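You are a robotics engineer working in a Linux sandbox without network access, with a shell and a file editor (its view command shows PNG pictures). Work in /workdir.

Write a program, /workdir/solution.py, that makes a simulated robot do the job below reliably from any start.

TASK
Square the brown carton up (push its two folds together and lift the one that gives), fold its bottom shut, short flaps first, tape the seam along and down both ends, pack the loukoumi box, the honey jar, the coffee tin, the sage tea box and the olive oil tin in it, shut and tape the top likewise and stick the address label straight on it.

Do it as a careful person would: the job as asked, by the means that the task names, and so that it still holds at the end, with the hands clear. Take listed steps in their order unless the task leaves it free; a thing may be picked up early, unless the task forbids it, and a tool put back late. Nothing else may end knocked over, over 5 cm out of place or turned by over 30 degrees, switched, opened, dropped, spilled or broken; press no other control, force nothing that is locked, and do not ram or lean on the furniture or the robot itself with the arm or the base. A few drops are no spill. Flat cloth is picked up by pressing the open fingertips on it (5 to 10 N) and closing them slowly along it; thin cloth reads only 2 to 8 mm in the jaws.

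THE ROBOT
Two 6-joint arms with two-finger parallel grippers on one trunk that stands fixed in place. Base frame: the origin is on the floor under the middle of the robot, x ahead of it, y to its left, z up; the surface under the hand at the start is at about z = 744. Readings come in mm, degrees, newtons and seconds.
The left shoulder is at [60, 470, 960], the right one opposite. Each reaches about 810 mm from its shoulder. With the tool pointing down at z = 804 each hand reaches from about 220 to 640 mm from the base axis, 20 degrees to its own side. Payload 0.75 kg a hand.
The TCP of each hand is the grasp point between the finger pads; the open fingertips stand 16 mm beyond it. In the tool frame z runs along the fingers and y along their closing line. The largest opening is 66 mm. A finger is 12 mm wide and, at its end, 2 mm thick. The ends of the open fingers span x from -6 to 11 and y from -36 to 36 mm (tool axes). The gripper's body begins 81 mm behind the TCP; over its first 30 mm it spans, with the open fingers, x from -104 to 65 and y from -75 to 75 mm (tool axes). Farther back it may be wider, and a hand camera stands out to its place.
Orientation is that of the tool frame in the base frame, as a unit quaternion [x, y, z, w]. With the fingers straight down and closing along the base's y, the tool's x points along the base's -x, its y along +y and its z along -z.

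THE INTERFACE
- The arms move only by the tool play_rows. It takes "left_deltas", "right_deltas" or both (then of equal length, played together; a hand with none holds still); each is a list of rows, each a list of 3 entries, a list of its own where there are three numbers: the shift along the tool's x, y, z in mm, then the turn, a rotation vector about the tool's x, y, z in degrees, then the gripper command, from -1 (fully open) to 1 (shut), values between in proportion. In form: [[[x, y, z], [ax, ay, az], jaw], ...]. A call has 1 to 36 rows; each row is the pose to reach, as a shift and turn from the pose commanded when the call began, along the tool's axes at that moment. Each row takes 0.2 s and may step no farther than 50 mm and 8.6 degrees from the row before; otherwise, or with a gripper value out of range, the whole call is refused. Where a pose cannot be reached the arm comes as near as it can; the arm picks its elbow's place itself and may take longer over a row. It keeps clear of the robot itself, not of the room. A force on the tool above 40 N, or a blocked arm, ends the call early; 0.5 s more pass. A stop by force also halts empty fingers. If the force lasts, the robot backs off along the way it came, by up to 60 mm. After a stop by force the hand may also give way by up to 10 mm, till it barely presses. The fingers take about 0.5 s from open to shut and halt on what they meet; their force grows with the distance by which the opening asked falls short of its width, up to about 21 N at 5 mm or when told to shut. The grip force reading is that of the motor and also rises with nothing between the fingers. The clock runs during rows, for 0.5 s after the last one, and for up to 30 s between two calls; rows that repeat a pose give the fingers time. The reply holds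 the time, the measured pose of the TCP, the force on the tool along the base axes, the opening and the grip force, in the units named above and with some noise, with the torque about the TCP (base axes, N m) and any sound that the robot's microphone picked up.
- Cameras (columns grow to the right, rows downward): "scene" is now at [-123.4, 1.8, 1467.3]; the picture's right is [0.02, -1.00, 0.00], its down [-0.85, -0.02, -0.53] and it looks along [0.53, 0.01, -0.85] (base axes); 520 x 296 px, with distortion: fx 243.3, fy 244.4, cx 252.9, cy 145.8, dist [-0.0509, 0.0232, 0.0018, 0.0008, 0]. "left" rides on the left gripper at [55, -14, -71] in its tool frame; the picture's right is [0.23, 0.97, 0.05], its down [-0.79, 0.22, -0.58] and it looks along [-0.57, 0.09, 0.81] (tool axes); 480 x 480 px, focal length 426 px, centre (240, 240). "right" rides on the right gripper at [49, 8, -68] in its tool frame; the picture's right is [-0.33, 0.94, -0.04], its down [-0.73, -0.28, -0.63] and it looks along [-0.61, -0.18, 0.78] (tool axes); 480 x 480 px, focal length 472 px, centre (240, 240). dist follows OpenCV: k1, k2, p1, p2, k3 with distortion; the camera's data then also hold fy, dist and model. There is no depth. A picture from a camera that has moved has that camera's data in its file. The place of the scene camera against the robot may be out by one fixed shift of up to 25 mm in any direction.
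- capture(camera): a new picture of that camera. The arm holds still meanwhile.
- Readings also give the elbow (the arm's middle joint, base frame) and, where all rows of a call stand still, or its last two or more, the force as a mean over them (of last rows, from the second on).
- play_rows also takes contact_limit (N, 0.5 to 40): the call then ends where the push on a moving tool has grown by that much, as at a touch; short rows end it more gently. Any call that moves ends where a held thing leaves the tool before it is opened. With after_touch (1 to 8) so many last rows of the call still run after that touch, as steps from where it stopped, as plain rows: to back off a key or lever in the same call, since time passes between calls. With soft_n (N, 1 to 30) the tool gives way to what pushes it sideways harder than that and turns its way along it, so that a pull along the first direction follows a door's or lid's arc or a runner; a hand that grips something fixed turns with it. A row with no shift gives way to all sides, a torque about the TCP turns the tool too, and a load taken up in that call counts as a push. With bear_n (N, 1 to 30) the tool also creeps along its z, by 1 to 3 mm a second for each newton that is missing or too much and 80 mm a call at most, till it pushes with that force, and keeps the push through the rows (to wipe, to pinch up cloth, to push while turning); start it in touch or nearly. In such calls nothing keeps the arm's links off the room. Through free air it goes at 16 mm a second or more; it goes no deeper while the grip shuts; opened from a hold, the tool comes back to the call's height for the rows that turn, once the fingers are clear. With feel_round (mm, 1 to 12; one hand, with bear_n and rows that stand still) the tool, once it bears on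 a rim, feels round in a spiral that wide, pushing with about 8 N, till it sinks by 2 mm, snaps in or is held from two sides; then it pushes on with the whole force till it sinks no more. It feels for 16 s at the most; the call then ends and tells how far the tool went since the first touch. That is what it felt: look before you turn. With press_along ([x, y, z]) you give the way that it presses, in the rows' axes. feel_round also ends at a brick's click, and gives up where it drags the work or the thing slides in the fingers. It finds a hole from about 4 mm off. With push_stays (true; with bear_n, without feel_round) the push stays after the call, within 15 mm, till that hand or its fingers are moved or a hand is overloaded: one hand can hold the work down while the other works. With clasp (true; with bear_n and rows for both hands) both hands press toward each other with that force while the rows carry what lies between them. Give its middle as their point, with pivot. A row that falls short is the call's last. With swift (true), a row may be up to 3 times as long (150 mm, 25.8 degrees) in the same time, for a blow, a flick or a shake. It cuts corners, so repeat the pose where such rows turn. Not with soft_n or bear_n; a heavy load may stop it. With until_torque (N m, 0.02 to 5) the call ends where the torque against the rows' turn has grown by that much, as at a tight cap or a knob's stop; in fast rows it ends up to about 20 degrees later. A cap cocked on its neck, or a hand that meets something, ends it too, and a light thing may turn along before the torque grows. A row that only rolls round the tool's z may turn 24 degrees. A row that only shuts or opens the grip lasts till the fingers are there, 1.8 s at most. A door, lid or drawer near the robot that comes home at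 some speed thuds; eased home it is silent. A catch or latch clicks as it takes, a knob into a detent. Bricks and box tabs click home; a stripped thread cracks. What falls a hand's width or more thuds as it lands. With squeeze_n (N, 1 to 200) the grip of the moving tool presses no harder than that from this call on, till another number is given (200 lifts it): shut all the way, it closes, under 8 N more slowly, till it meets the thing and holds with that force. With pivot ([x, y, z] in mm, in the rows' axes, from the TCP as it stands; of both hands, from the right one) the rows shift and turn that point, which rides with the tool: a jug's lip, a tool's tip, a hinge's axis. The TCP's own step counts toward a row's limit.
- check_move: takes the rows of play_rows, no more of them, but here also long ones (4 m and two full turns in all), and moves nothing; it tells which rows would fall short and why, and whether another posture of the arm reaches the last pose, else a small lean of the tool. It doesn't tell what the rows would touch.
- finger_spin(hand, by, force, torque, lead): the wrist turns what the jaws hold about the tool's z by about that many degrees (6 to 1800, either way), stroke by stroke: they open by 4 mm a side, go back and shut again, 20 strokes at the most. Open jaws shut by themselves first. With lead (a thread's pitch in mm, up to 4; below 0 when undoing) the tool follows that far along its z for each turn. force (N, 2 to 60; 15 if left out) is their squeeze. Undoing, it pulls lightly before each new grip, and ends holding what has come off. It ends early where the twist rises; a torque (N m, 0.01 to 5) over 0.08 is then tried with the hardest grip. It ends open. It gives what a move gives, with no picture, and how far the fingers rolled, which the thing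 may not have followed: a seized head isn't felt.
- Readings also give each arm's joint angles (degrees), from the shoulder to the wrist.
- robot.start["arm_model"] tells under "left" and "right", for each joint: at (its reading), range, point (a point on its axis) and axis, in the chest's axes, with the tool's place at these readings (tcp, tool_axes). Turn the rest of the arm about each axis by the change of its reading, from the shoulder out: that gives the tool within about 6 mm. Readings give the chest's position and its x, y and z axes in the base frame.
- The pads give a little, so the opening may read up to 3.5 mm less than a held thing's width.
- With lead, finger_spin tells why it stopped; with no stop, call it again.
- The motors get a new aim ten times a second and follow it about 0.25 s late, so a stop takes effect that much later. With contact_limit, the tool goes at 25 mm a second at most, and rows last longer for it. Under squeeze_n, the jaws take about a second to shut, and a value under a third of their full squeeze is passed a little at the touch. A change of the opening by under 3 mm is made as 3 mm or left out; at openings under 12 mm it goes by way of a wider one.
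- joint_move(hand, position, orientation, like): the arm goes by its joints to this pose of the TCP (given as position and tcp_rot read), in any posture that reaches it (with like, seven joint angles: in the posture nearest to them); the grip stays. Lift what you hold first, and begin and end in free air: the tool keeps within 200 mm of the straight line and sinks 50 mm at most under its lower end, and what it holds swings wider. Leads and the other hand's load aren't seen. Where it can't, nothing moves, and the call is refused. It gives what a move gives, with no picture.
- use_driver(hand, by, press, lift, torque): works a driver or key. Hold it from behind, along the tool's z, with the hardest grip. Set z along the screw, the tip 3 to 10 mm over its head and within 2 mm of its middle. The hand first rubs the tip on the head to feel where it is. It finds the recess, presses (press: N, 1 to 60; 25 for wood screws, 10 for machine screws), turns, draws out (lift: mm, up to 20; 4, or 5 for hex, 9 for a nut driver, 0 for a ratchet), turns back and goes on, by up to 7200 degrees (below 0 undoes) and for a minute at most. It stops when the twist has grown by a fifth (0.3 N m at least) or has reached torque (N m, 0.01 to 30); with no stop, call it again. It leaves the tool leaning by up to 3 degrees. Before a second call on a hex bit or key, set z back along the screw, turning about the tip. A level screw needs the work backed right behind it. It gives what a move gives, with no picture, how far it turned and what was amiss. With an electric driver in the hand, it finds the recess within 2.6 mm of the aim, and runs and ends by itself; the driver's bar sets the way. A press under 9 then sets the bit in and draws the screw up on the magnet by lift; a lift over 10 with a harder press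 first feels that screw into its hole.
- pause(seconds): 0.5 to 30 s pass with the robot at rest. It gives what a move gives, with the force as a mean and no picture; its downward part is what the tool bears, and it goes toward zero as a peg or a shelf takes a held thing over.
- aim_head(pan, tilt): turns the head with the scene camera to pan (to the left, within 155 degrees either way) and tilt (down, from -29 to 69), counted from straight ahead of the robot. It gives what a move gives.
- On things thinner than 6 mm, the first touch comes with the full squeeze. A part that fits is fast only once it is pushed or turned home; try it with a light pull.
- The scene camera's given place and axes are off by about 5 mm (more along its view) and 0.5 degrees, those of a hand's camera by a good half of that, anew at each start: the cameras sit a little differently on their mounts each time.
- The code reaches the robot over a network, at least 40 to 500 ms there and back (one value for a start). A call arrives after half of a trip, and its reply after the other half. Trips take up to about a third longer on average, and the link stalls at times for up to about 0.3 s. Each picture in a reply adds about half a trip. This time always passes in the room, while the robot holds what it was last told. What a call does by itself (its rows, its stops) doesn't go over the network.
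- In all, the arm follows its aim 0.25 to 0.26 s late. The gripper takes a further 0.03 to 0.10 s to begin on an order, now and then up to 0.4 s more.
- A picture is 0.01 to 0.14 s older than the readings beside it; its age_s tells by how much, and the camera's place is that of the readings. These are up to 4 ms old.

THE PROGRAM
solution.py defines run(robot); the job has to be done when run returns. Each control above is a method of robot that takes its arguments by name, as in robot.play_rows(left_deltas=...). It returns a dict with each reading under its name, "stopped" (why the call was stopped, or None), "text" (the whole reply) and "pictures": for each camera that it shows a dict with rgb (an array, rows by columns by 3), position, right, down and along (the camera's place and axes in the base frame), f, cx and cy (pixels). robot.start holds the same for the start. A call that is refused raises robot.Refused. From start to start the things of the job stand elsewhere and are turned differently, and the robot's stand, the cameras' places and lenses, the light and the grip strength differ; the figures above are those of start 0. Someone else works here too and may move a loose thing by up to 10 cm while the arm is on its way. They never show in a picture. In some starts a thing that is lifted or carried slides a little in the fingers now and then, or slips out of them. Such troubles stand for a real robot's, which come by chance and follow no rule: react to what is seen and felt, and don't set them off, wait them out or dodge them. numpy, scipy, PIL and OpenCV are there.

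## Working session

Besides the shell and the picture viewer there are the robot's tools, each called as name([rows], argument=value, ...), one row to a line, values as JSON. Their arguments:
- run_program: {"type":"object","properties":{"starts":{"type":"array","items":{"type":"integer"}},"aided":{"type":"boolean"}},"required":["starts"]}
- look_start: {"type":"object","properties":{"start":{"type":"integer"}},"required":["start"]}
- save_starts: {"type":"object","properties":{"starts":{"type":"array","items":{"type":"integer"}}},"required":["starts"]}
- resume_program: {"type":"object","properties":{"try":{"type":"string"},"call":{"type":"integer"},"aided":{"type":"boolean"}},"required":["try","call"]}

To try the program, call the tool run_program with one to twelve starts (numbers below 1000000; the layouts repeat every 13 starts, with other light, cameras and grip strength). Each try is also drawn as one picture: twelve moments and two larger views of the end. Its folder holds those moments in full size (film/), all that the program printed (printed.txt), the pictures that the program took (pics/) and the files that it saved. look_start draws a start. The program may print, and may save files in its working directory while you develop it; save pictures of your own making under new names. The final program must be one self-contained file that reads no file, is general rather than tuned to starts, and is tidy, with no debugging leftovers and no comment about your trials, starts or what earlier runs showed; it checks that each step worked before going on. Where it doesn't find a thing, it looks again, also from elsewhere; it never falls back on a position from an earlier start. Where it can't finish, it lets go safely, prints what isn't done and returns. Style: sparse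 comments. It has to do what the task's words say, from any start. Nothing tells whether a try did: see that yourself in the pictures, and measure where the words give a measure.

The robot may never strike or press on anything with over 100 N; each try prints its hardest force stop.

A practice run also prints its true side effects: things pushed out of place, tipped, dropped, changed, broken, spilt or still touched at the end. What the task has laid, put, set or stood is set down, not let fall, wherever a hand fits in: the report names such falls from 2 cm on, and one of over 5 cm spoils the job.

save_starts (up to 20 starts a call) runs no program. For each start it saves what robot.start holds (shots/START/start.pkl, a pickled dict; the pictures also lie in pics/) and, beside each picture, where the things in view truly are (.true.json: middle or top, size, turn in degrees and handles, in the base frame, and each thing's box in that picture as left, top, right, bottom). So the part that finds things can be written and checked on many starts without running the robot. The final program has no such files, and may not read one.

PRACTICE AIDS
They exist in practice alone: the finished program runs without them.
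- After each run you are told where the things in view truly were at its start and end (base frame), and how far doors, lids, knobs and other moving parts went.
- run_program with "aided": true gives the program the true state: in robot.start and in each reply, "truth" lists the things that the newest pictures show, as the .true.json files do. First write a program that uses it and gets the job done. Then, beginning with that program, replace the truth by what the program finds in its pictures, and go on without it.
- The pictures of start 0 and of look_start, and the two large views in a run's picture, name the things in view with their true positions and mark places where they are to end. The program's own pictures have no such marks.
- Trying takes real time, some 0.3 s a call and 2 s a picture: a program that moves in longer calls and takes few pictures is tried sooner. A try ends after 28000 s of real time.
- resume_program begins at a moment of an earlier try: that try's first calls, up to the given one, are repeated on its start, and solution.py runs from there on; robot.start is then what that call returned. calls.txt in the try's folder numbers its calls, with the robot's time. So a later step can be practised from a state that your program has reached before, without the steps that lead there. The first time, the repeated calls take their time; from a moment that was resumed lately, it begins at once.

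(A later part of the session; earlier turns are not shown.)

```bash
cd /workdir; cat src/plan.py src/carton.py src/dev.py
```

```text
# ---------------------------------------------------------------- planning

class Box:
    def __init__(self, p, R, size, touch=0.0):
        """touch: how far up from their tips the fingers may meet it."""
        self.p, self.R, self.half, self.touch = np.asarray(p, float), R, np.asarray(size, float) / 2, touch


def touched(boxes, depth=15.0):
    return [Box(b.p, b.R, 2 * b.half, depth) for b in boxes]


PLATFORM = Box((-150, 0, 730), np.eye(3), (600, 1400, 200))
FINGER_LEVELS = vec(1, 8, 16, 25, 36, 48, 61, 78)
PALM = [(x, y, -86, 14) for x in (-10, 10) for y in (-62, -38, -13, 13, 38, 62)] + \
       [(x, y, z, 17) for x, z in ((-91, -112), (-72, -120)) for y in (-9, 9)] + \
       [(-48, 0, -125, 14), (-10, 0, -116, 32), (0, 0, -155, 36), (0, 0, -200, 30)]


def hand_balls(arm, width):
    """Balls that fill the hand and its load: tool-frame centre, radius and distance from the fingertips."""
    balls = []
    for h in FINGER_LEVELS:
        r, wide = min(1 + 0.15 * h, 10), 22 if h > 70 else 6 + 0.35 * h
        balls += [(2 + x * (wide - r), y * (width / 2 + 0.1 * min(h, 61) + r), TIP - h, r, h)
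                  for x in (-1, 1) for y in (-1, 1)]
    lens = arm.mount[0] - 11 * arm.mount[1][:, 2]
    rest = PALM + [(*lens, 15), (lens[0] - 20, lens[1], -86, 8)] + list(arm.held)
    return np.array(balls + [(*b, 999) for b in rest])


def arm_balls(arm, q, width):
    balls = hand_balls(arm, width)
    elbow, wrist, p, R = chain(arm.name, q)
    t = np.linspace(0.12, 1, 8)[:, None]
    elbow, wrist = elbow[..., None, :], wrist[..., None, :]
    centres = np.concatenate([p[..., None, :] + balls[:, :3] @ np.swapaxes(R, -1, -2), wrist + t * (elbow - wrist),
                              elbow + t[:6:2] * (shoulder(arm.name) - elbow)], -2)
    return centres + arm.trim[6:9], np.r_[balls[:, 3], [30] * 7, [45] * 4], np.r_[balls[:, 4], [999] * 11]


def leaning(tilt, toward, roll=0):
    """Tool axes: fingers tilted from straight down toward a heading, camera below them when not rolled."""
    return turn_z(toward) @ turn_y(180 - tilt) @ turn_z(roll)


def back(way, by, up=0.0, jaw=None):
    return Way(way.p - by * way.R[:, 2] + up * Z, way.R, jaw)


class Planner(Rig):
    def __init__(self, robot):
        super().__init__(robot)
        self.table, self.room = None, {}
        self.random = np.random.default_rng(0)

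    def other(self, arm):
        return self.left if arm is self.right else self.right

    def clearance(self, arm, q, boxes=(), width=None, mate=None):
        """The least gap between the arm at the postures q and the room, these boxes and the other arm."""
        c, r, level = arm_balls(arm, q, arm.width if width is None else width)
        c = c.astype(np.float32)
        gap = (c[..., 2] - r - self.table)[..., level > 30].min(-1)
        for b in [PLATFORM, *self.room.values(), *boxes]:
            d = np.abs((c - b.p.astype(np.float32)) @ b.R.astype(np.float32)) - b.half.astype(np.float32)
            out = np.maximum(d, 0)
            d = np.sqrt(np.einsum("...i,...i", out, out)) - r
            gap = np.minimum(gap, d[..., level > b.touch].min(-1))
        if mate is not False:
            other = self.other(arm)
            mate_q, mate_width = mate or (other.aim_q, other.width)
            k, s, _ = arm_balls(other, mate_q, mate_width)
            c, r, k, s = c[..., 8:, :], r[8:], k[..., 8:, :].astype(np.float32), s[8:]
            d = (c * c).sum(-1)[..., None] + (k * k).sum(-1)[..., None, :] - 2 * c @ np.swapaxes(k, -1, -2)
            gap = np.minimum(gap, ((np.sqrt(np.abs(d)) - s).min(-1) - r).min(-1) - 12)
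        return gap

    def choose(self, arm, options, boxes=(), width=None, costs=0.0, room=15.0, least=2.0, mate=None, here=False):
        """The best of several paths of equal length, and its postures.

        boxes may hold one list for each waypoint; with here, the path goes on from the arm's present posture."""
        p, R = np.array([[w.p for w in o] for o in options]), np.array([[w.R for w in o] for o in options])
        q = postures(arm.name, p - arm.trim[6:9], R)
        run = np.concatenate([np.broadcast_to(arm.aim_q, q[:, :, :1].shape), q], 2)
        steps = np.abs(np.diff(run, axis=2)).max(-1)
        slack, bent, elbow = margin(q - arm.trim[:6]).min(-1), np.abs(q[..., 4]).min(-1), q[..., 2].min(-1)
        score = 0.5 * np.minimum(slack - 10, 0) + 0.3 * np.minimum(bent - 25, 0) + 0.3 * np.minimum(elbow - 50, 0)
        score -= costs + 0.01 * steps.sum(-1) + 0.01 * np.abs(q[..., 3]).max(-1)
        score[(slack < 2.5) | (bent < 8) | (steps[..., 0 if here else 1:].max(-1, initial=0) > 75)] = -np.inf
        order = np.argsort(-score, axis=None)
        score, q = score.ravel(), q.reshape(-1, *q.shape[2:])
        order, best, nearest = order[np.isfinite(score[order])], (-np.inf, None), -np.inf
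        for first in range(0, len(order), 40):
            batch = order[first:first + 40]
            if score[batch[0]] <= best[0]:
                break
            if len(boxes) and isinstance(boxes[0], list):
                mates = [mate and (np.atleast_2d(mate[0])[min(k, len(np.atleast_2d(mate[0])) - 1)], mate[1])
                         for k in range(len(boxes))]
                gap = np.min([self.clearance(arm, q[batch, k], b, width, mates[k]) for k, b in enumerate(boxes)], 0)
            else:
                gap = self.clearance(arm, q[batch], boxes, width, mate).min(-1)
            total = np.where(gap >= least, score[batch] + np.minimum(gap - room, 0), -np.inf)
            nearest = max(nearest, gap.max())
            if total.max() > best[0]:
                best = total.max(), batch[total.argmax()], gap[total.argmax()]
        if best[1] is None:
            raise Trouble(f"no room for the {arm.name} hand ({nearest:.0f} mm)")
        self.rating = best[0], best[2]
        return options[best[1] % len(options)], q[best[1]]

    def route(self, arm, goal, boxes, width):
        """Postures that lead to the goal without a collision."""
        start = arm.aim_q
        ends = self.clearance(arm, np.array([start, goal]), boxes, width)

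        def filled(corners):
            legs = [np.linspace(a, b, int(np.abs(b - a) @ vec(.6, .6, .5, .2, .25, .15)) + 2)[1:]
                    for a, b in zip(corners, corners[1:])]
            return np.vstack([start, *legs])

        def passable(path, room):
            if np.abs(np.diff(path[:, 3]))[np.abs(path[1:, 4]) < 10].sum() > 25:
                return False
            k = np.arange(len(path))
            need = np.minimum(room, np.minimum(ends[0] - 2 + 1.5 * k, ends[1] - 2 + 1.5 * k[::-1]))
            return all((self.clearance(arm, path[part], boxes, width) >= need[part]).all()
                       for part in (k[2::6], k[k % 6 != 2]))

        for room in (25.0, 12.0):
            tries = [[start, goal]]
            for n in range(500):
                size = self.random.uniform(0.2, 1.5)
                shift = size * (self.random.normal(size=6) * vec(15, 15, 18, 25, 30, 25) + vec(-6, -18, 0, 0, 0, 0))
                shares = ([0.5], [0.1, 0.9], [0.15], [0.85], [0.0, 1.0])[n % 5]
                vias = [start + (goal - start) * np.clip(t + 0.2 * self.random.normal(size=6), 0, 1) + shift
                        for t in shares]
                tries.append([start, *np.clip(vias, LIMITS[:, 0] + 8, LIMITS[:, 1] - 8), goal])
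            tries.sort(key=lambda c: np.linalg.norm(np.diff(c, axis=0) * vec(2, 2, 2, 1, 1, .6), axis=1).sum())
            for corners in tries:
                if passable(filled(corners), room):
                    return corners
        raise Trouble(f"no free way for the {arm.name} arm")

    def travel(self, arm, goal, boxes=(), jaw=None, pace=1.0):
        """Goes to a posture by the joints, around what is in the way."""
        self.resume(arm)
        jaw = arm.aim.jaw if jaw is None else jaw
        corners = self.route(arm, goal, boxes, max(arm.width, 33 * (1 - jaw)))
        rows = [(arm.aim, arm.aim_q, arm.trail, arm.sent)]
        for a, b in zip(corners, corners[1:]):
            _, _, p, R = chain(arm.name, np.linspace(a, b, 21))
            turn = max(norm(logm(u.T @ v)) for u, v in zip(R, R[1:]))
            n = max(20 * np.linalg.norm(np.diff(p, axis=0), axis=1).max() / 35, 20 * turn / 5.8, np.abs(b - a).max() / 9)
            for q in np.linspace(a, b, int(n / pace) + 2)[1:]:
                _, _, p, R = chain(arm.name, q)
                way = Way(p + arm.trim[6:9], R, jaw)
                trail = np.clip(rows[-1][2] + (q - rows[-1][1]) / 0.15, -1, 1)
                rows.append((way, q, trail, arm.command(q, way, trail)))
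        self.play({arm: rows}, {})
        if np.abs(arm.true_q - goal).max() > 30:
            self.jump(arm, arm.aim.p, arm.aim.R, goal)

    def approach(self, arm, options, boxes=(), jaw=None, **how):
        """Chooses a path and goes to its beginning; gives the rest of it."""
        ways, q = self.choose(arm, options, boxes, None if jaw is None else 33 * (1 - jaw), **how)
        self.travel(arm, q[0], boxes[0] if len(boxes) and isinstance(boxes[0], list) else boxes, jaw)
        return ways[1:]

    def park(self, arm, boxes=(), jaw=None):
        self.approach(arm, [[Way(vec(330, 480 * arm.side, 1040), DOWN)]], boxes, jaw)

    def peek(self, arm, eye, target, boxes=()):
        """A picture of the target from about this place."""
        options, costs = [], []
        inward = unit((shoulder(arm.name) - eye) * [1, 1, 0])
        for shift in (0, 40, 80, 130, 200):
            for rise in (0, 50, -50):
                at = eye + shift * inward + rise * Z
                for roll in range(0, 360, 20):
                    R = frame(target - at, x=vec(.3, .9, .1)) @ turn_z(roll) @ arm.mount[1].T
                    options.append([Way(at - R @ arm.mount[0], R)])
                    costs.append(0.15 * (shift + abs(rise)))
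        self.approach(arm, options, boxes, None if arm.held else OPEN, costs=np.array(costs), room=35, least=15)
        return self.look(arm)


# ---------------------------------------------------------------- the carton

LONG, SHORT, FLAP, BOARD = 240.0, 160.0, 81.0, 4.0
FRONT, RIGHT, BACK, LEFT = range(4)
BOTTOM, TOP = -1, 1


class Carton:
    """Its axes run along the front wall, from bottom to top and toward the back wall; p is the front wall's middle."""

    def __init__(self, p, R, opening, flaps=None):
        self.p, self.R, self.opening = np.asarray(p, float), R, opening
        self.flaps = dict(flaps or {(wall, end): 0.0 for wall in range(4) for end in (BOTTOM, TOP)})

    def but(self, flaps=None, opening=None):
        return Carton(self.p, self.R, self.opening if opening is None else opening, {**self.flaps, **(flaps or {})})

    def moved(self, middle, turn=np.eye(3)):
        return Carton(middle + turn @ (self.p - self.middle), turn @ self.R, self.opening, self.flaps)

    @property
    def across(self):
        return self.R @ vec(cosd(self.opening), 0, sind(self.opening))

    @property
    def middle(self):
        return self.p + SHORT / 2 * self.across

    def wall(self, wall):
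        """The middle of a wall's inner face, the way along it, its outward normal, its length and its height."""
        a, d = self.R[:, 0], self.across
        along = (a, d, -a, -d)[wall]
        p = self.middle + (-SHORT * d, LONG * a, SHORT * d, -LONG * a)[wall] / 2
        return p, along, np.cross(self.R[:, 1], along), (LONG, SHORT)[wall % 2], (101.0, 93.0)[wall % 2]

    def flap(self, wall, end, angle=None):
        """The middle of a flap's crease, the way along the crease, the way to its edge and its outward normal."""
        p, along, out, _, height = self.wall(wall)
        f, up = self.flaps[wall, end] if angle is None else angle, end * self.R[:, 1]
        return p + BOARD / 2 * out + height / 2 * up, along, up * cosd(f) - out * sind(f), out * cosd(f) + up * sind(f)

    def boards(self):
        boards = {}
        for wall in range(4):
            p, along, out, length, height = self.wall(wall)
            boards[wall] = Box(p + BOARD / 2 * out, np.column_stack([along, self.R[:, 1], out]), (length, height, BOARD))
            for end in (BOTTOM, TOP):
                p, along, way, out = self.flap(wall, end)
                boards[wall, end] = Box(p + FLAP / 2 * way, np.column_stack([along, way, out]),
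                                        (length - 8, FLAP, BOARD))
        return boards

    def boxes(self, *touch, depth=15.0):
        return [Box(b.p, b.R, 2 * b.half, depth * (key in touch)) for key, b in self.boards().items()]


import pickle, json, os, time, traceback
np.set_printoptions(precision=1, suppress=True, linewidth=190)
LOG = open("log.txt", "w")
REC, VIEWS, TRUTH = [], [], {}
DEV = dict(n=0)


def log(*a):
    print(*a, file=LOG, flush=True)


def carton_line():
    s = ""
    for k, t in sorted(TRUTH.items()):
        if t["n"] >= DEV["moved"]:
            if "now" in t:
                s += " " + "".join(w[0] for w in k.split()[2:]) + "=%.0f" % t["now"]
            elif k in ("brown carton", "red tape gun"):
                s += f" [{k.split()[-1]} {t['centre']} y{t['yaw']} t{t['tilt']}]"
            elif k == "brown carton inside":
                s += f" [in {t['top']} y{t['yaw']}]"
    return s.replace(".0", "")


_call, _look = Rig.call, Rig.look
DEV["moved"] = 0


def dev_call(self, name, **kw):
    DEV["n"] += 1
    r = _call(self, name, **kw)
    for t in r.get("truth", []) if name == "capture" else []:
        TRUTH[t["name"]] = dict(t, n=DEV["n"])
    if name != "capture":
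        DEV["moved"] = DEV["n"]
        REC.append(dict(n=DEV["n"], f=name, kw=kw, r={k: v for k, v in r.items() if k not in ("truth", "text")}))
        extra = [l for l in r["text"].split("\n") if not l.startswith(("left_", "right_", "chest", "head", "time", "truth")) and "allow a turn" not in l]
        if extra:
            log(DEV["n"], "  !!", extra)
    return r


_check = Rig.check


def dev_check(self, reply, arms):
    for a in arms:
        log(DEV["n"], a.name[0], "p", a.p.round(), "e", a.p - a.aim.p, logm(a.R @ a.aim.R.T), "q", a.q.round(), "F", a.force.round(), "w", a.width)
        REC[-1][a.name] = dict(q=a.q, true_q=a.true_q, aim_q=a.aim_q, sent=a.sent, p=a.p, R=a.R, aim=(a.aim.p, a.aim.R, a.aim.push), trail=a.trail, jaw=a.aim.jaw, load=(a.load, a.load_at, a.push_at, a.held))
    _check(self, reply, arms)


def dev_look(self, arm=None):
    v = _look(self, arm)
    v.n = DEV["n"]
    v.truth = {k: t for k, t in TRUTH.items() if t["n"] >= DEV["moved"]}
    v.arms = {a.name: (a.true_q, a.trim, a.width) for a in self.arms}
    VIEWS.append(v)
    log(DEV["n"], "pic", arm.name if arm else "scene")
    return v


Rig.call, Rig.look, Rig.check = dev_call, dev_look, dev_check


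def dev_rig(robot, start, call=0, run=None):
    DEV["n"] = call
    s = robot.start
    first = pickle.load(open(f"/workdir/shots/{start}/start.pkl", "rb"))
    s["pictures"] = first["pictures"]
    for t in s.get("truth", []):
        TRUTH[t["name"]] = dict(t, n=call)
    rig = globals().get('Job', Planner)(robot)
    cal = pickle.load(open(f"/workdir/cal/{start}.pkl", "rb"))
    for a, t in zip(rig.arms, cal["trims"]):
        a.trim, a.mount = t, cal["mount"][a.name]
        a.read(s)
        a.aim, a.aim_q = Way(a.p, a.R, SHUT if s[a.name + "_gripper_force"] > 5 or a.width < 3 else jaw_for(a.width)), a.true_q
    rig.table = cal["table"]
    import glob
    for f in glob.glob(f"/workdir/shots/{start}/pics/*.true.json"):
        d = json.load(open(f))
        for t in (d if isinstance(d, list) else d["things"]):
            if "carton" not in t["name"] and "foot_top_z" in t:
                rig.room[t["name"]] = Box(t["centre"], turn_z(t["yaw"]), t["size"])
    if run:
        old = [r for r in pickle.load(open(f"/workdir/runs/{run:03d}_start{start}/rec.pkl", "rb")) if r["n"] <= call]
        REC.extend(old)
        for r in old:
            for a in rig.arms:
                if a.name in r:
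                    d = r[a.name]
                    a.aim, a.aim_q, a.sent, a.trail = Way(d["aim"][0], d["aim"][1], d.get("jaw", a.aim.jaw), d["aim"][2]), d["aim_q"], d["sent"], d["trail"]
                    a.load, a.load_at, a.push_at, a.held = d.get("load", (0.0, np.zeros(3), np.zeros(3), []))
    return rig


def run(robot):
    try:
        main(robot)
    except Exception:
        e = traceback.format_exc().split("\n"); log("\n".join(l for l in e if "~~" not in l and "^^" not in l and not l.startswith("  File"))[-700:])
    pickle.dump(REC, open("rec.pkl", "wb"))
    pickle.dump([vars(v) for v in VIEWS], open("views.pkl", "wb"))

def gun_in_hand(R):
    t=TRUTH['red tape gun'];c,h=vec(*t['centre']),vec(*t['handles'][0])
    log('  gun centre in tool',R.R.T@(c-R.p),'handle',R.R.T@(h-R.p),t.get('size'),t.get('foot_top_z'))

NAMES = dict(front=FRONT, right=RIGHT, back=BACK, left=LEFT)
def true_carton(guess, truth=None):
    pts, flaps, opening = {}, dict(guess.flaps), guess.opening
    if os.getcwd() == "/tmp/dry":
        if not os.path.exists("first.pkl"): return guess
        truth = pickle.load(open("first.pkl", "rb")); os.remove("first.pkl")
    for k, t in (truth or TRUTH).items():
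        w = k.split()
        if w[1:2] != ["carton"] or w[-1] == "inside" or (truth is None and t["n"] < DEV["moved"]): continue
        key = FRONT if len(w) == 2 else NAMES[w[2]] if w[3] == "wall" else (NAMES[w[2]], BOTTOM if w[3] == "bottom" else TOP)
        pts[key] = vec(*t["centre"])
        if isinstance(key, tuple): flaps[key] = t["now"]
        elif key: opening = 180 - t["now"] if key == BACK else t["now"]
    B = Carton(np.zeros(3), np.eye(3), opening, flaps).boards()
    m, w = np.array([B[k].p for k in pts]), np.array(list(pts.values()))
    R = Rotation.align_vectors(w - w.mean(0), m - m.mean(0))[0].as_matrix()
    c = Carton(w.mean(0) - R @ m.mean(0), R, opening, flaps)
    c.miss = np.abs(m @ R.T + c.p - w).max()
    return c
def tell(c):
    return f"mid {c.middle.round()} yaw {heading(c.R[:,0]):.0f} up {c.R[2].round(2).tolist()} open {c.opening:.0f} B{[round(c.flaps[w,BOTTOM]) for w in range(4)]} T{[round(c.flaps[w,TOP]) for w in range(4)]}"
def see(g, c):
    g.look(); c = true_carton(c); log("   C", tell(c)); return c
_choose = Planner.choose
def dev_choose(self, arm, options, *a, **k):
    t = time.time(); w, q = _choose(self, arm, options, *a, **k)
    z = w[-1].R[:, 2]
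    log("   chose", arm.name[0], "of", len(options), "score %.1f gap %.1f" % self.rating, "tilt %.0f toward %.0f" % (np.degrees(np.arccos(-z[2])), heading(z)), q[-1].round(), "%.1fs" % (time.time() - t))
    return w, q
Planner.choose = dev_choose
```

```bash
cd /workdir; cat src/calib.py; cat f7.py e9.py e8.py
```

```text
# ---------------------------------------------------------------- calibration

# Joint zeros, shoulder shift, bending of three joints, camera shift and camera turn.
SPREAD = vec(1, .5, .6, 2.5, 1.5, 3, 2.5, 2.5, 2, .15, .25, .25, 2, 2, 3, .25, .25, .25)


def joint_error(trim, weight):
    return trim[:6] + np.r_[0, 0, trim[9:12], 0] * weight


class View:
    """A picture and the pose of its camera."""

    def __init__(self, picture, arm=None):
        self.rgb = np.ascontiguousarray(picture["rgb"], np.uint8)
        self.focal = vec(picture["f"], picture.get("fy", picture["f"]))
        self.centre = vec(picture["cx"], picture["cy"]) - 0.5
        self.dist = picture.get("dist")
        self.p = vec(*picture["position"])
        self.R = Rotation.from_matrix(np.column_stack([picture[k] for k in ("right", "down", "along")])).as_matrix()
        self.free = np.ones(self.rgb.shape[:2], bool)
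        self.hand = arm and arm.name
        if arm:
            self.q, self.weight = arm.q.copy(), own_weight(arm.name, arm.q)
            _, _, p, R = chain(arm.name, arm.q)
            self.mount = arm.mount
            gap = np.r_[self.p - self.R @ self.mount[1].T @ self.mount[0] - p, logm(self.R @ self.mount[1].T @ R.T)]
            self.q += joint_step(arm.name, arm.q, gap)
            self.place(arm.trim)

    def place(self, trim):
        _, _, p, R = chain(self.hand, self.q + joint_error(trim, self.weight))
        self.p = p + trim[6:9] + R @ (self.mount[0] + trim[12:15])
        self.R = R @ expm(trim[15:18]) @ self.mount[1]
        return self

    def project(self, points):
        q = (np.atleast_2d(points) - self.p) @ self.R
        u = q[:, :2] / np.maximum(q[:, 2:], 1.0)
        if self.dist is not None:
            k1, k2, p1, p2 = self.dist[:4]
            a, b = np.clip(u, -2, 2).T
            r = a * a + b * b
            k = 1 + k1 * r + k2 * r * r
            u = np.column_stack([a * k + 2 * p1 * a * b + p2 * (r + 2 * a * a),
                                 b * k + 2 * p2 * a * b + p1 * (r + 2 * b * b)])
        return u * self.focal + self.centre

    def rays(self, pixels):
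        u = (np.atleast_2d(pixels) - self.centre) / self.focal
        if self.dist is not None:
            u = cv2.undistortPoints(u[:, None], np.eye(3), np.asarray(self.dist, float))[:, 0]
        return np.column_stack([u, np.ones(len(u))]) @ self.R.T

    def on_level(self, pixels, z):
        d = self.rays(pixels)
        return self.p + d * ((z - self.p[2]) / np.minimum(d[:, 2:], -1e-3))


def joint_step(hand, q, gap):
    scale = vec(1, 1, 1, 2, 2, 2)
    J = jacobian(hand, q) * scale[:, None]
    return np.linalg.solve(J.T @ J + 0.3 * np.eye(6), J.T @ (gap * scale))


def feature_tracks(views):
    sift = cv2.SIFT_create(1200, contrastThreshold=0.015)
    spots, codes = [], []
    for v in views:
        keys, d = sift.detectAndCompute(cv2.cvtColor(v.rgb, cv2.COLOR_RGB2GRAY), v.free.astype(np.uint8))
        d = np.zeros((0, 128), np.float32) if d is None else d
        spots.append(np.array([k.pt for k in keys]).reshape(-1, 2) - 0.25)
        codes.append(np.sqrt(d / (d.sum(1, keepdims=True) + 1e-6)))
    parent = {}

    def root(x):
        while parent.setdefault(x, x) != x:
            x = parent[x]
        return x

    for i, a in enumerate(views):
        for j, b in enumerate(views[:i]):
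            if min(len(codes[i]), len(codes[j])) < 15:
                continue
            alike = codes[i] @ codes[j].T
            rows = np.arange(len(alike))
            best = np.argpartition(-alike, 1, axis=1)[:, :2]
            d = np.sqrt(np.maximum(2 - 2 * alike[rows[:, None], best], 0))
            ok = (d[:, 0] < 0.78 * d[:, 1]) & (alike.argmax(0)[best[:, 0]] == rows)
            if ok.sum() < 15:
                continue
            ia, ib = rows[ok], best[ok, 0]
            _, good = cv2.findEssentialMat((spots[i][ia] - a.centre) / a.focal, (spots[j][ib] - b.centre) / b.focal,
                                           np.eye(3), cv2.RANSAC, 0.999, 0.003)
            if good is not None and good.sum() >= 13:
                for x, y in zip(ia[good[:, 0] > 0], ib[good[:, 0] > 0]):
                    parent[root((i, x))] = root((j, y))
    tracks = {}
    for x in list(parent):
        tracks.setdefault(root(x), []).append((x[0], spots[x[0]][x[1]]))
    return [t for t in tracks.values() if len({i for i, _ in t}) == len(t)]


def adjust(views, tracks):
    """Bundle adjustment of both arms' trims; also gives their covariance and the points seen."""
    points, seen = [], []
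    for track in tracks:
        rays = [(views[i].p, unit(views[i].rays(u)[0])) for i, u in track]
        A = sum(np.eye(3) - np.outer(d, d) for _, d in rays) + 0.004 * np.eye(3)
        x = np.linalg.solve(A, sum(p - d * (d @ p) for p, d in rays) + 0.004 * (rays[0][0] + 700 * rays[0][1]))
        if all(unit(x - p) @ d > cosd(9) and norm(x - p) > 130 for p, d in rays):
            seen += [(i, len(points), *u) for i, u in track]
            points.append(x)
    if len(points) < 100:
        return None
    points, seen = np.array(points), np.array(seen)
    I, J = seen[:, 0].astype(int), seen[:, 1].astype(int)
    focal, centre = np.array([v.focal for v in views])[I], np.array([v.centre for v in views])[I]
    n = len(SPREAD)
    is_right = np.array([v.hand == "right" for v in views])
    trims, prior = np.zeros((2, n)), np.tile(SPREAD ** -2, 2)

    def poses(t):
        placed = [v.place(t[int(r)]) for v, r in zip(views, is_right)]
        return np.array([v.p for v in placed])[I], np.array([v.R for v in placed])[I]

    def misses(pose, pts):
        q = np.einsum("ni,nij->nj", pts[J] - pose[0], pose[1])
        return q[:, :2] / np.maximum(q[:, 2:], 20) * focal + centre - seen[:, 2:]

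    for turn in range(26):
        pose = poses(trims)
        r = misses(pose, points)
        w = (max(1.0, 30 * 0.8 ** turn) ** 2 + (r ** 2).sum(1))[:, None] ** -0.5
        A = np.stack([(misses(poses(trims + 1e-3 * e), points) - r) * w for e in np.eye(n)], 2) * 1e3
        A = np.concatenate([A * ~is_right[I, None, None], A * is_right[I, None, None]], 2)
        B = np.stack([(misses(pose, points + 1e-3 * e) - r) * w for e in np.eye(3)], 2) * 1e3
        r = r * w
        H, W, g = np.zeros((len(points), 3, 3)), np.zeros((len(points), 3, 2 * n)), np.zeros((len(points), 3))
        np.add.at(H, J, B.transpose(0, 2, 1) @ B)
        np.add.at(W, J, B.transpose(0, 2, 1) @ A)
        np.add.at(g, J, np.einsum("nij,ni->nj", B, r))
        H = np.linalg.inv(H + 1e-4 * np.trace(H, axis1=1, axis2=2)[:, None, None] * np.eye(3) + 1e-12 * np.eye(3))
        A, HW = A.reshape(-1, 2 * n), (H @ W).reshape(-1, 2 * n)
        S = A.T @ A - W.reshape(-1, 2 * n).T @ HW + np.diag(prior)
        step = -np.linalg.solve(S, A.T @ r.ravel() + prior * trims.ravel() - HW.T @ g.ravel())
        points = points - np.einsum("nij,nj->ni", H, g + W @ step)
        trims = trims + step.reshape(2, n)
    worst = np.zeros(len(points))
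    np.maximum.at(worst, J, np.linalg.norm(misses(poses(trims), points), axis=1))
    return trims, np.linalg.inv(S), points[worst < 1.5]
def push_plan(g,arm,c,wall,end,to,r=58,ss=(0,),tilts=(10,20,30,40,50,60),mate=None,lead=25,least=-3):
    f0=c.flaps[wall,end];fs=np.r_[f0-lead,np.linspace(f0,to,7)]
    def on(f,R,s):
        p,al,way,out=c.flap(wall,end,f)
        return tip_at(p+s*al+r*way+3*out,R)
    h=heading(-c.wall(wall)[2])
    opts=[[on(f,leaning(t,h+d,roll),s) for f in fs] for t in tilts for s in ss for d in range(-105,106,15) for roll in range(-180,180,30)]
    boxes=[c.but({(wall,end):max(f,f0)}).boxes((wall,end),depth=40) for f in fs]
    return g.choose(arm,opts,boxes,0,mate=mate,least=least)
def about(w,p,axis,deg,**k):
    M=rot(axis,deg);return Way(p+M@(w.p-p),M@w.R,**k)
def setup(robot,call,run):
    g=dev_rig(robot,0,call,run=run)
    g.room['leaflet']=Box((904,-190,880),turn_z(9),(190,420,270))
    a=turn_z(-85)[:,0]
    return g,g.left,g.right,see(g,Carton((336,-153,876),rot(a,-90)@turn_z(-85),86).but({(LEFT,BOTTOM):88,(RIGHT,BOTTOM):88}))
def pinch(g,arm,c,wall,end,ss,press=0):
    p,al,way,out=c.flap(wall,end)
    opts=[[back(w,60),back(w,30),w] for s in ss for h in range(-60,61,10) for y in (1,-1) for w in [tip_at(p+s*al+45*way,frame(rot(out,h)@-way,y=y*out))]]
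    g.move(arm,*g.approach(arm,opts,[c.boxes(),[],[]],jaw_for(40)),step=12);g.jaws(arm,SHUT)
    if press: g.move(arm,Way(arm.aim.p,arm.aim.R,push=-press*Z))
def unpinch(g,arm):
    g.move(arm,Way(arm.aim.p,arm.aim.R));g.jaws(arm,jaw_for(40));g.move(arm,back(arm.aim,60))
def edge_pose(point,inward,outside,rho,gap,push,flip=1,dip=8):
    """inner finger's lower outer edge runs along inward and ends at point"""
    R=frame(inward,x=flip*Z);sy=np.sign(R[:,1]@outside)
    e=R@vec(.35*flip,.4*sy,1)
    R=rot(np.cross(e,inward),np.degrees(np.arccos(unit(e)@inward)))@R
    R=rot(np.cross(Z,inward),dip)@rot(np.cross(outside,Z),rho)@R
    return Way(point-R@vec(2-6*flip,-sy*(gap/2+2),TIP),R,jaw_for(gap),-push*Z)
def gun_pick(g,c,centre,yaw,spy=None):
    R,T=g.right,g.table
    u=vec(cosd(yaw),sind(yaw),0);v=np.cross(Z,u);h=vec(*centre,T)-92*u-16.5*v
    RR=lambda k:frame(u*sind(k)-Z*cosd(k),y=v)
    g.move(R,*g.approach(R,[[Way(h+110*Z,RR(45)),Way(h+29*Z,RR(45))]],c.boxes(),OPEN),step=12);g.jaws(R,SHUT,5)
    if spy: spy()
    R.load,R.load_at=2,vec(-40,16,40)
    g.move(R,Way(h+185*Z,RR(45)),step=8)
    if spy: spy()
    R.load,R.load_at=3.5,vec(0,16,125)
    g.move(R,Way(h+235*Z-30*X,RR(28)),Way(h+275*Z-90*X,RR(0)),step=12)
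    if spy: spy()
GG=np.column_stack([Z,Y,-X]);ROL=vec(0,-34.5,232)
def gun_way(p,d,go,push=NO_PUSH):
    w=np.cross(-Z,-go);M=rot(w,-d)@np.column_stack([-Z,-go,w]);RR=M@GG.T
    return Way(p-RR@ROL,RR,push=push)
def shift_carton(g,c,m1,y1):
    y0=heading(c.R[:,0]);m0=c.middle;m1=vec(*m1,m0[2])
    def W(arm,o,t,out,z,f):
        a=turn_z(y0+t*(y1-y0))[:,0];s=-arm.side
        RR=leaning(o[0],heading(-s*turn_z(y0)[:,0])+o[1],o[2])
        return tip_at(m0+t*(m1-m0)+s*(124+out)*a+(20+z)*Z,RR,SHUT,-s*f*a)
    seq=[(0,40,30,0),(0,10,0,0),(0,0,0,0),(0,0,0,7),(0,0,15,7),(.33,0,15,7),(.66,0,15,7),(1,0,15,7),(1,0,-3,7),(1,0,0,0),(1,25,0,0),(1,40,110,0)]
    ws={h:g.approach(h,[[W(h,(a,b,r),*s) for s in seq] for a in (35,50,60) for b in (-50,-35,-20,0,20) for r in (0,90,180,-90)],[c.boxes()]+[[]]*11,SHUT) for h in g.arms}
    g.move_both(ws,step=8)
    return see(g,c.moved(m1,turn_z(y1-y0)))
def gun_fix(R):
    global GG,ROL
    t=TRUTH['red tape gun'];c,h=R.R.T@(vec(*t['centre'])-R.p),R.R.T@(vec(*t['handles'][0])-R.p)
    if os.getcwd()!='/tmp/dry':
        u=unit((c-h)*[1,0,1]);GG=np.column_stack([u,Y,np.cross(u,Y)]);ROL=h+234*u-34.5*Y
    R.push_at=ROL;log('  roller',ROL)
    R.held=[(*(ROL+GG@vec(*p)),r) for p,r in (((0,0,14),14),((0,0,-14),14),((-105,60,0),56),((-45,20,0),30),((-180,34,0),18))]
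def gun_state(R):
    M=R.aim.R@GG;go=np.cross(M[:,2],Z);go=unit(go)
    return R.aim.p+R.aim.R@ROL,-np.degrees(np.arctan2(-M[:,0]@go,-M[2,0])),heading(go)
def gun_go(g,*goals,**k):
    p0,d0,h0=gun_state(g.right);ws=[]
    for p,d,h in goals:
        h=h0+wrap(h-h0)
        ws+=[gun_way(p0+t*(p-p0),d0+t*(d-d0),turn_z(h0+t*(h-h0))[:,0]) for t in (.2,.4,.6,.8,1)];p0,d0,h0=p,d,h
    g.move(g.right,*ws,**k)
def gun_put(g,centre,yaw):
    R,T=g.right,g.table
    u=vec(cosd(yaw),sind(yaw),0);v=np.cross(Z,u);h=vec(*centre,T)-92*u-16.5*v
    RR=lambda k:frame(u*sind(k)-Z*cosd(k),y=v)
    gun_go(g,(vec(430,-520,T+60),-10,-90),(h+45*Z-90*X,0,yaw-90))
    g.move(R,Way(h+255*Z-150*u,RR(35)),Way(h+205*Z-110*u,RR(45)),step=10)
    R.load,R.load_at=2,vec(-40,16,40)
    g.move(R,Way(h+150*Z-45*u,RR(45)),Way(h+90*Z-10*u,RR(45)),Way(h+32*Z,RR(45)),step=8)
    R.load,R.held,R.push_at=0,[],np.zeros(3)
    g.jaws(R,OPEN);g.move(R,Way(h+130*Z,RR(40)));g.look(R);log(TRUTH['red tape gun'])
def gun_probe(g,c,seq):
    R=g.right;a,n=c.R[:,0],c.R[:,2];top=c.middle+52.5*Z
    W=lambda s,z,d=-45,f=0,fa=0,o=0,yaw=0: gun_way(top+s*a+(12+z)*Z+o*n,d,rot(Z,yaw)@a,-f*Z-fa*a)
    for w in seq:
        g.move(R,W(*w),step=6,turn=4);heard=REC[-1]['r'].get('heard');g.look();g.look(R);t=TRUTH['red tape gun'];cc,h=vec(*t['centre']),vec(*t['handles'][0])
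        k=rot(n,-18.3)@unit(cc-h)*236.5+h-top;u=rot(n,-10)@unit(cc-h)
        log('@',DEV['n']-2,w,'s %.0f z %.0f o %.0f d %.0f'%(k@a,k[2]-12,k@n,-np.degrees(np.arctan2(-u@a,-u[2]))),R.width,R.force.round(),heard or '')
def flip(g,c,m1,f=12):
    T=g.table;a=unit(c.R[:,0]*[1,1,0]);m0=c.middle*[1,1,0];m1=vec(*m1,0)
    def W(arm,o,t,out,z,tilt,push,sense):
        s=-arm.side
        RR=rot(np.cross(Z,-s*a),tilt*o[0])@rot(a,sense*180*t)@leaning(90,heading(-s*a),o[1])
        return Way(m0+t*(m1-m0)+s*(124+out)*a+(T+z)*Z-RR@vec(2,0,TIP),RR,OPEN,-s*push*a)
    seq=[(0,45,150,1,0),(0,12,130,1,0),(0,2,130,1,0),(0,2,130,1,f),(0,2,140,1,f),(0,2,160,1,f),(0,2,205,1,f),(0,0,205,.5,f),(0,-2,205,0,f)]+[(t/6,-2,205,0,f) for t in range(1,7)]+[(1,2,110,1,f),(1,2,50,1,f),(1,2,54,1,0),(1,25,58,1,0),(1,50,150,1,0)]
    best=[]
    for sense in (1,-1):
        try:
            pl={h:(g.choose(h,[[W(h,(k,r),*s,sense) for s in seq] for k in (25,35) for r in (0,180)],[c.boxes()]+[[]]*(len(seq)-1),66,mate=False),g.rating[0]) for h in g.arms}
            best.append((sum(p[1] for p in pl.values()),sense,pl))
        except Trouble as e: log(e)
    _,sense,pl=max(best)
    for h in g.arms: g.travel(h,pl[h][0][1][0],c.boxes(),OPEN)
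    for i,j in ((1,4),(4,5),(5,6),(6,7),(7,8),(8,9),(9,12),(12,15),(15,16)):
        g.move_both({h:pl[h][0][0][i:j] for h in g.arms},step=8);c=see(g,c)
    return c
def main(robot):
    g,L,R,c=setup(robot,203,53);T=g.table
    c=flip(g,c,(421,-235),10)
```

```bash
cd /workdir; for f in e2.py e3.py e6.py e7.py dry.py sheet.py zoom.py off.py; do echo "### $f"; cat $f; done
```

```text
### e2.py
def main(robot):
    g=dev_rig(robot,0);L,R=g.arms;T=g.table
    a=vec(cosd(-81),sind(-81),0);b=np.cross(Z,a);c=vec(462,-140,T)
    def P(u,v,z): return c+u*a+v*b+z*Z
    RL=frame(a*sind(35)-Z*cosd(35),y=-a)
    RR=frame(-a*sind(35)-Z*cosd(35),y=-a)
    g.move_both({L:[Way(vec(330,300,1050),DOWN,SHUT)],R:[Way(vec(380,-400,1050),DOWN,SHUT)]})
    g.call('aim_head',pan=-8,tilt=48)
    V=-35
    RL=frame(a*sind(16)-Z*cosd(16),x=-a)
    def F(u,z,f=0): return tip_at(P(u,V,z),RR,push=-a*f)
    def G(u,z,f=0): return tip_at(P(u,V,z),RL,push=a*f)
    g.jump(R,F(300,100).p,RR)
    g.jump(L,G(-135,130).p,RL)
    g.move_both({L:[G(-135,20)],R:[F(330,40)]})
    g.move(L,G(-135,2),step=4)
    g.move(L,G(-80,2),step=6)
    g.look();g.look(L)
    t=TRUTH['brown carton left wall'];c=vec(*t['pivot']);b=-unit(vec(*t['axis'])*[1,1,0]);a=np.cross(b,Z);c=c-40*a;c[2]=T
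    log(c,a)
    for h in (8,10,6):
        g.move(R,F(300,40),F(300,h),step=8)
        g.move(R,F(281,h),step=3)
        g.move_both({L:[G(-126,2,10)],R:[F(272,h,10)]},step=2);g.look()
        g.move_both({L:[G(-126,2,10)],R:[F(270,30,10)]},step=3);g.look()
        g.move_both({L:[G(-120,2,20)],R:[F(255,30,20)]},step=2);g.look();g.look(R)
        if TRUTH['brown carton left wall']['now']>5: break
        g.move_both({L:[G(-126,2,5)],R:[F(275,h,5)]},step=3)
        g.move_both({L:[G(-126,2,0)],R:[F(300,h,0)]},step=4)
    else: return
    for t in (45,65,85,100):
        g.move_both({L:[G(-126,2,5)],R:[F(120+160*cosd(t),160*sind(t)+3,5)]},step=6)
        g.look()
### e3.py
def main(robot):
    g=dev_rig(robot,0,35);L,R=g.arms;T=g.table
    a=vec(cosd(-73),sind(-73),0);b=np.cross(Z,a);c=vec(448,-169,T)
    def P(u,v,z): return c+u*a+v*b+z*Z
    V=-30
    def F(t,k,jaw,f,down=0,inn=0):
        RR=frame(-a*sind(k)-Z*cosd(k),y=-a)
        p=P(120+160*cosd(t),V,4+160*sind(t));d=unit(P(-120,V,4)-p)
        return tip_at(p+inn*RR[:,2],RR,jaw,push=d*f-down*Z)
    def G(f,h,r=62):
        z=rot(Z,h)@a*cosd(8)-Z*sind(8)
        return tip_at(P(-122+r*sind(f),-46-r*cosd(f),115),frame(z,x=-Z))
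    w=G(-50,15,90);g.jump(L,w.p+50*Z,w.R,min(postures('left',w.p+50*Z-L.trim[6:9],w.R),key=lambda q:abs(q[3])));g.move(L,G(-35,15))
    for f,h in ((30,15),(-20,15),(60,25),(0,25),(90,45),(110,58),(90,58),(60,50)):
        f0=np.degrees(np.arctan2((L.tip-P(-122,-46,0))@a,-(L.tip-P(-122,-46,0))@b))
        g.move(L,*[G(x,h) for x in np.linspace(f0,f,5)],step=8);g.look()
    robot.play_rows(right_deltas=[[[0,0,-4*k],[0,0,0],jaw_for(24)] for k in range(1,20)]);g.look()
    g.call('pause',seconds=10);g.look()
### e6.py
def balls_of(c,way):
    out=[]
    for b in c.boards().values():
        for i in (-1,0,1):
            for j in (-1,1): out.append((*(way.R.T@(b.p+b.R@(b.half*[i,j,0])-way.p)),2))
    return out
def main(robot):
    g=dev_rig(robot,0,54);L,R=g.arms;T=g.table
    g.room['leaflet']=Box((904,-190,880),turn_z(9),(190,420,270))
    c=see(g,Carton((469,-150,T+4),turn_z(-86),84).but({(LEFT,BOTTOM):38}))
    g.move(L,back(L.aim,60));g.park(L,c.boxes())
    p,al,way,out=c.flap(BACK,BOTTOM);a=c.R[:,0]
    opts=[[back(w,70),back(w,35),w] for s in (0,30) for h in (20,30,40,50) for y in (1,-1) for w in [tip_at(p+s*al+45*way,frame(rot(Z,h)@-way,y=y*out))]]
    g.move(R,*g.approach(R,opts,c.boxes(),OPEN),step=12);g.jaws(R,SHUT,4);c=see(g,c)
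    w0=R.aim
    def W(k,m):
        M=rot(a,-k);return Way(m+M@(w0.p-c.middle),M@w0.R)
    end=vec(410,-150,T+131.5)
    g.move(R,W(0,c.middle+80*Z),step=12);R.held=balls_of(c,w0)
    g.approach(R,[[W(90,end+40*Z)]]);see(g,c)
    g.move(R,W(90,end-1*Z),step=5);g.jaws(R,OPEN);R.held=[];c=see(g,c.moved(end,rot(a,-90)));g.move(R,back(R.aim,70))
    g.park(R,c.boxes());c=see(g,c)
    g.peek(R,c.middle+vec(-100,-150,350),c.middle,c.boxes())
    g.peek(L,c.middle+vec(-100,300,250),c.middle,c.boxes())
### e7.py
def fold_pair(g,c,jobs,end,to,r=58,tilts=(20,30,40,50),keep=False):
    plans={};mate=False
    fs={wall:np.r_[c.flaps[wall,end]-25,np.linspace(c.flaps[wall,end],to,7)] for wall,s in jobs.values()}
    for arm,(wall,s) in jobs.items():
        def on(f,R):
            p,al,way,out=c.flap(wall,end,f)
            return tip_at(p+s*al+r*way+3*out,R)
        h=heading(-c.wall(wall)[2])
        opts=[[on(f,leaning(t+e*max(0,60-f)/60,h+d,roll)) for f in fs[wall]] for t in tilts for e in (0,15) for d in range(-60,61,15) for roll in range(-180,180,30)]
        boxes=[c.but({(w,end):max(f[k],c.flaps[w,end]) for w,f in fs.items()}).boxes((wall,end),depth=30) for k in range(8)]
        w,q=g.choose(arm,opts,boxes,0,mate=mate,least=-3);mate=(q,0);plans[arm]=w,q
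    for arm,(w,q) in plans.items(): g.travel(arm,q[0],c.boxes(),SHUT)
    g.move_both({a:w[1:] for a,(w,q) in plans.items()},step=8);see(g,c);g.look(g.right)
    if not keep: g.move_both({a:w[-2::-1] for a,(w,q) in plans.items()},step=12)
    return see(g,c)
def main(robot):
    g=dev_rig(robot,0,72,run=27);L,R=g.arms;T=g.table
    g.room['leaflet']=Box((904,-190,880),turn_z(9),(190,420,270))
    a=turn_z(-85)[:,0]
    c=see(g,Carton((326,-148,876),rot(a,-90)@turn_z(-85),82).but({(LEFT,BOTTOM):38}))
    for to in (90,105,120):
        c=fold_pair(g,c,{L:(LEFT,0),R:(RIGHT,0)},BOTTOM,to)
    c=fold_pair(g,c,{R:(RIGHT,0)},BOTTOM,150,tilts=(0,5,10))
    g.call('pause',seconds=20);see(g,c);g.look(L)
### dry.py
"""dry.py START | RUN[:start] CALL : kinematic dry run of solution.py"""
import sys,os,pickle,json,glob,runpy,copy
from off import *
if len(sys.argv)>2:
    d=rundir(sys.argv[1]);st=int(d.split('start')[1]);rec=[r for r in pickle.load(open(d+'/rec.pkl','rb')) if r['n']<=int(sys.argv[2])][-1]['r']
    tr={}
    for v in views(sys.argv[1]).values():
        if v.n<=int(sys.argv[2])+1:
            tr.update(v.truth)
            if sum('carton' in k for k in v.truth)>3: os.makedirs('/tmp/dry',exist_ok=True);pickle.dump(v.truth,open('/tmp/dry/first.pkl','wb'))
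else: st=int(sys.argv[1]);rec={};tr={}
S=pickle.load(open(f'/workdir/shots/{st}/start.pkl','rb'));S.update(rec)
TR={}
for f in glob.glob(f'/workdir/shots/{st}/pics/*.true.json'):
    d=json.load(open(f))
    for t in (d if isinstance(d,list) else d['things']): TR[t['name']]=t
TR.update(tr);S['truth']=list(TR.values())
class Fake:
    class Refused(Exception): pass
    def __init__(s):
        s.start=S;s.s={k:v for k,v in S.items() if k not in('pictures','truth')};s.s['text']='time';s.s['stopped']=None;s.t=0
    def put(s,h,p,R,near=None):
        near=np.delete(near or s.s[h+'_joint angles'],2)
        q=sorted(postures(h,p,R),key=lambda q:np.abs(wrap(q-near)).sum())[0]
        s.s[h+'_joint angles']=np.insert(q,2,0).tolist();s.s[h+'_position']=p.tolist();s.s[h+'_tcp_rot']=Rotation.from_matrix(R).as_quat().tolist()
    def joint_move(s,hand,position,orientation,like):
        s.put(hand,vec(*position),Rotation.from_quat(orientation).as_matrix(),like);return dict(s.s)
    def play_rows(s,**k):
        for h in SIDE:
            p,R=vec(*s.s[h+'_position']),Rotation.from_quat(s.s[h+'_tcp_rot']).as_matrix();pd,pr=np.zeros(3),np.eye(3)
            for d,r,j in k.get(h+'_deltas',[]):
                if norm(d-pd)>50 or norm(logm(pr.T@expm(r)))>8.6: raise s.Refused(f'row too long {h} {norm(d-pd):.0f} {norm(logm(pr.T@expm(r))):.1f} row {k[h+"_deltas"].index([d,r,j])}')
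                pd,pr=vec(*d),expm(r);s.put(h,p+R@pd,R@pr);s.s[h+'_grip_width']=33*(1-j)
        return dict(s.s)
    def capture(s,camera): return dict(pictures=S['pictures'],truth=S['truth'])
    def aim_head(s,**k): return dict(s.s)
    pause=aim_head
os.makedirs('/tmp/dry',exist_ok=True);os.chdir('/tmp/dry')
fake=Fake()
if len(sys.argv)>2:
    for r in pickle.load(open(rundir(sys.argv[1])+'/rec.pkl','rb')):
        for h in SIDE:
            if r['n']<=int(sys.argv[2]) and h in r and r[h]['sent'] is not None: fake.put(h,*r[h]['sent'],np.insert(r[h]['q'],2,0).tolist())
runpy.run_path('/workdir/solution.py')['run'](fake)
L=open('log.txt').read()
if 'Traceback' in L or 'Error' in L or 'Trouble' in L: print([l for l in L.split(chr(10)) if ' p [' in l][-2:],L[L.find('Traceback'):]);sys.exit(1)
print('dry ok')
### sheet.py
#!/usr/bin/env python3
"""sheet.py RUN[:start] cams(l/r/s) [from] [to] [cols] [scale] [out] ; numbers are call numbers"""
import sys,glob,cv2,numpy as np,os,pickle
from mont import mont
def rundir(s):
    s=str(s).split(':')
    if s[0]=='last': s[0]=sorted(os.listdir('/workdir/runs'))[-1].split('_')[0]
    return sorted(glob.glob('/workdir/runs/%03d_*'%int(s[0])+('start'+s[1] if len(s)>1 else '')))[0]
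if __name__=='__main__':
  a=sys.argv[2:]+[None]*6
  lo=int(a[1] or 1);hi=int(a[2] or 99999)
  ims=[]
  for v in pickle.load(open(rundir(sys.argv[1])+'/views.pkl','rb')):
    c=v['hand'] or 'scene'
    if c[0] in a[0] and lo<=v['n']<=hi:
        im=v['rgb'][:,:,::-1]
        if c!='scene':
            k=int(np.round(np.degrees(np.arctan2(v['R'][2,0],-v['R'][2,1]))/90))
            im=np.rot90(im,k).copy()
        else:
            q=(np.array([400,-150,850])-v['p'])@v['R'];u=q[:2]/q[2]*v['focal']+v['centre'];w=int(v['focal'][0]*float(os.environ.get('Z',0.75)))
            im=cv2.resize(cv2.getRectSubPix(im.copy(),(w,w),tuple(u)),(480,480),interpolation=cv2.INTER_CUBIC)
        im=(255*(im/255.)**0.75).astype(np.uint8)
        cv2.putText(im,str(v['n'])+c[0],(3,26),0,1,(0,255,255),2); ims.append(im)
  ims=ims or [np.zeros((20,20,3),np.uint8)]
  mont(ims,a[5] or '/workdir/v/a.png',int(a[3] or 5),float(a[4] or 0.6)); print(len(ims))
### zoom.py
"""zoom.py RUN x,y,z halfwidth_px n1 n2 ..."""
from off import *
V=views(sys.argv[1]);p=vec(*map(float,sys.argv[2].split(',')));w=int(sys.argv[3]);ims=[]
for n in sys.argv[4:]:
    v=V[int(n)];u=v.project(p)[0];k=w if not v.hand else min(240,w*4)
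    if v.hand: u=np.clip(u,k,480-k)
    im=cv2.resize(cv2.getRectSubPix(v.rgb[:,:,::-1].copy(),(2*k,2*k),tuple(u)),(480,480),interpolation=cv2.INTER_CUBIC)
    im=(255*(im/255.)**0.75).astype(np.uint8);cv2.putText(im,n,(3,26),0,1,(0,255,255),2);ims.append(im)
mont(ims,'/workdir/v/a.png',min(4,len(ims)),.75)
### off.py
import pickle,sys,os,glob
from sheet import rundir
from mont import mont
for f in ('kin','calib','motion','plan','carton'): exec(open(f'/workdir/src/{f}.py').read())
np.set_printoptions(precision=1,suppress=True,linewidth=190)
def views(run):
    out={}
    for d in pickle.load(open(rundir(run)+'/views.pkl','rb')):
        v=View.__new__(View);v.__dict__.update(d);out[v.n]=v
    return out
def ortho(v,o,e1,e2,r1,r2,s=3,grid=20):
    A,B=np.meshgrid(np.arange(r1[0],r1[1],1/s),np.arange(r2[1],r2[0],-1/s))
    u=v.project(o+A.reshape(-1,1)*e1+B.reshape(-1,1)*e2).astype(np.float32).reshape(*A.shape,2)
    im=cv2.remap(v.rgb[:,:,::-1],u,None,cv2.INTER_CUBIC);im=(255*(im/255.)**.7).astype(np.uint8);g=im.copy()
    for k in range(-1000,1000,grid):
        x=int((k-r1[0])*s);y=int((r2[1]-k)*s)
        cv2.line(g,(x,0),(x,9999),(0,255,0),1);cv2.line(g,(0,y),(9999,y),(0,255,0),1)
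    im=cv2.addWeighted(im,.75,g,.25,0)
    for k in range(-1000,1000,grid):
        cv2.putText(im,str(k),(int((k-r1[0])*s),10),0,.35,(0,255,255));cv2.putText(im,str(k),(0,int((r2[1]-k)*s)),0,.35,(0,255,255))
    return im
import json
def shot(st):
    S=pickle.load(open(f'/workdir/shots/{st}/start.pkl','rb'));TR={}
    for f in glob.glob(f'/workdir/shots/{st}/pics/*.true.json'):
        d=json.load(open(f))
        for t in (d if isinstance(d,list) else d['things']): TR[t['name']]=t
    return S,TR
```

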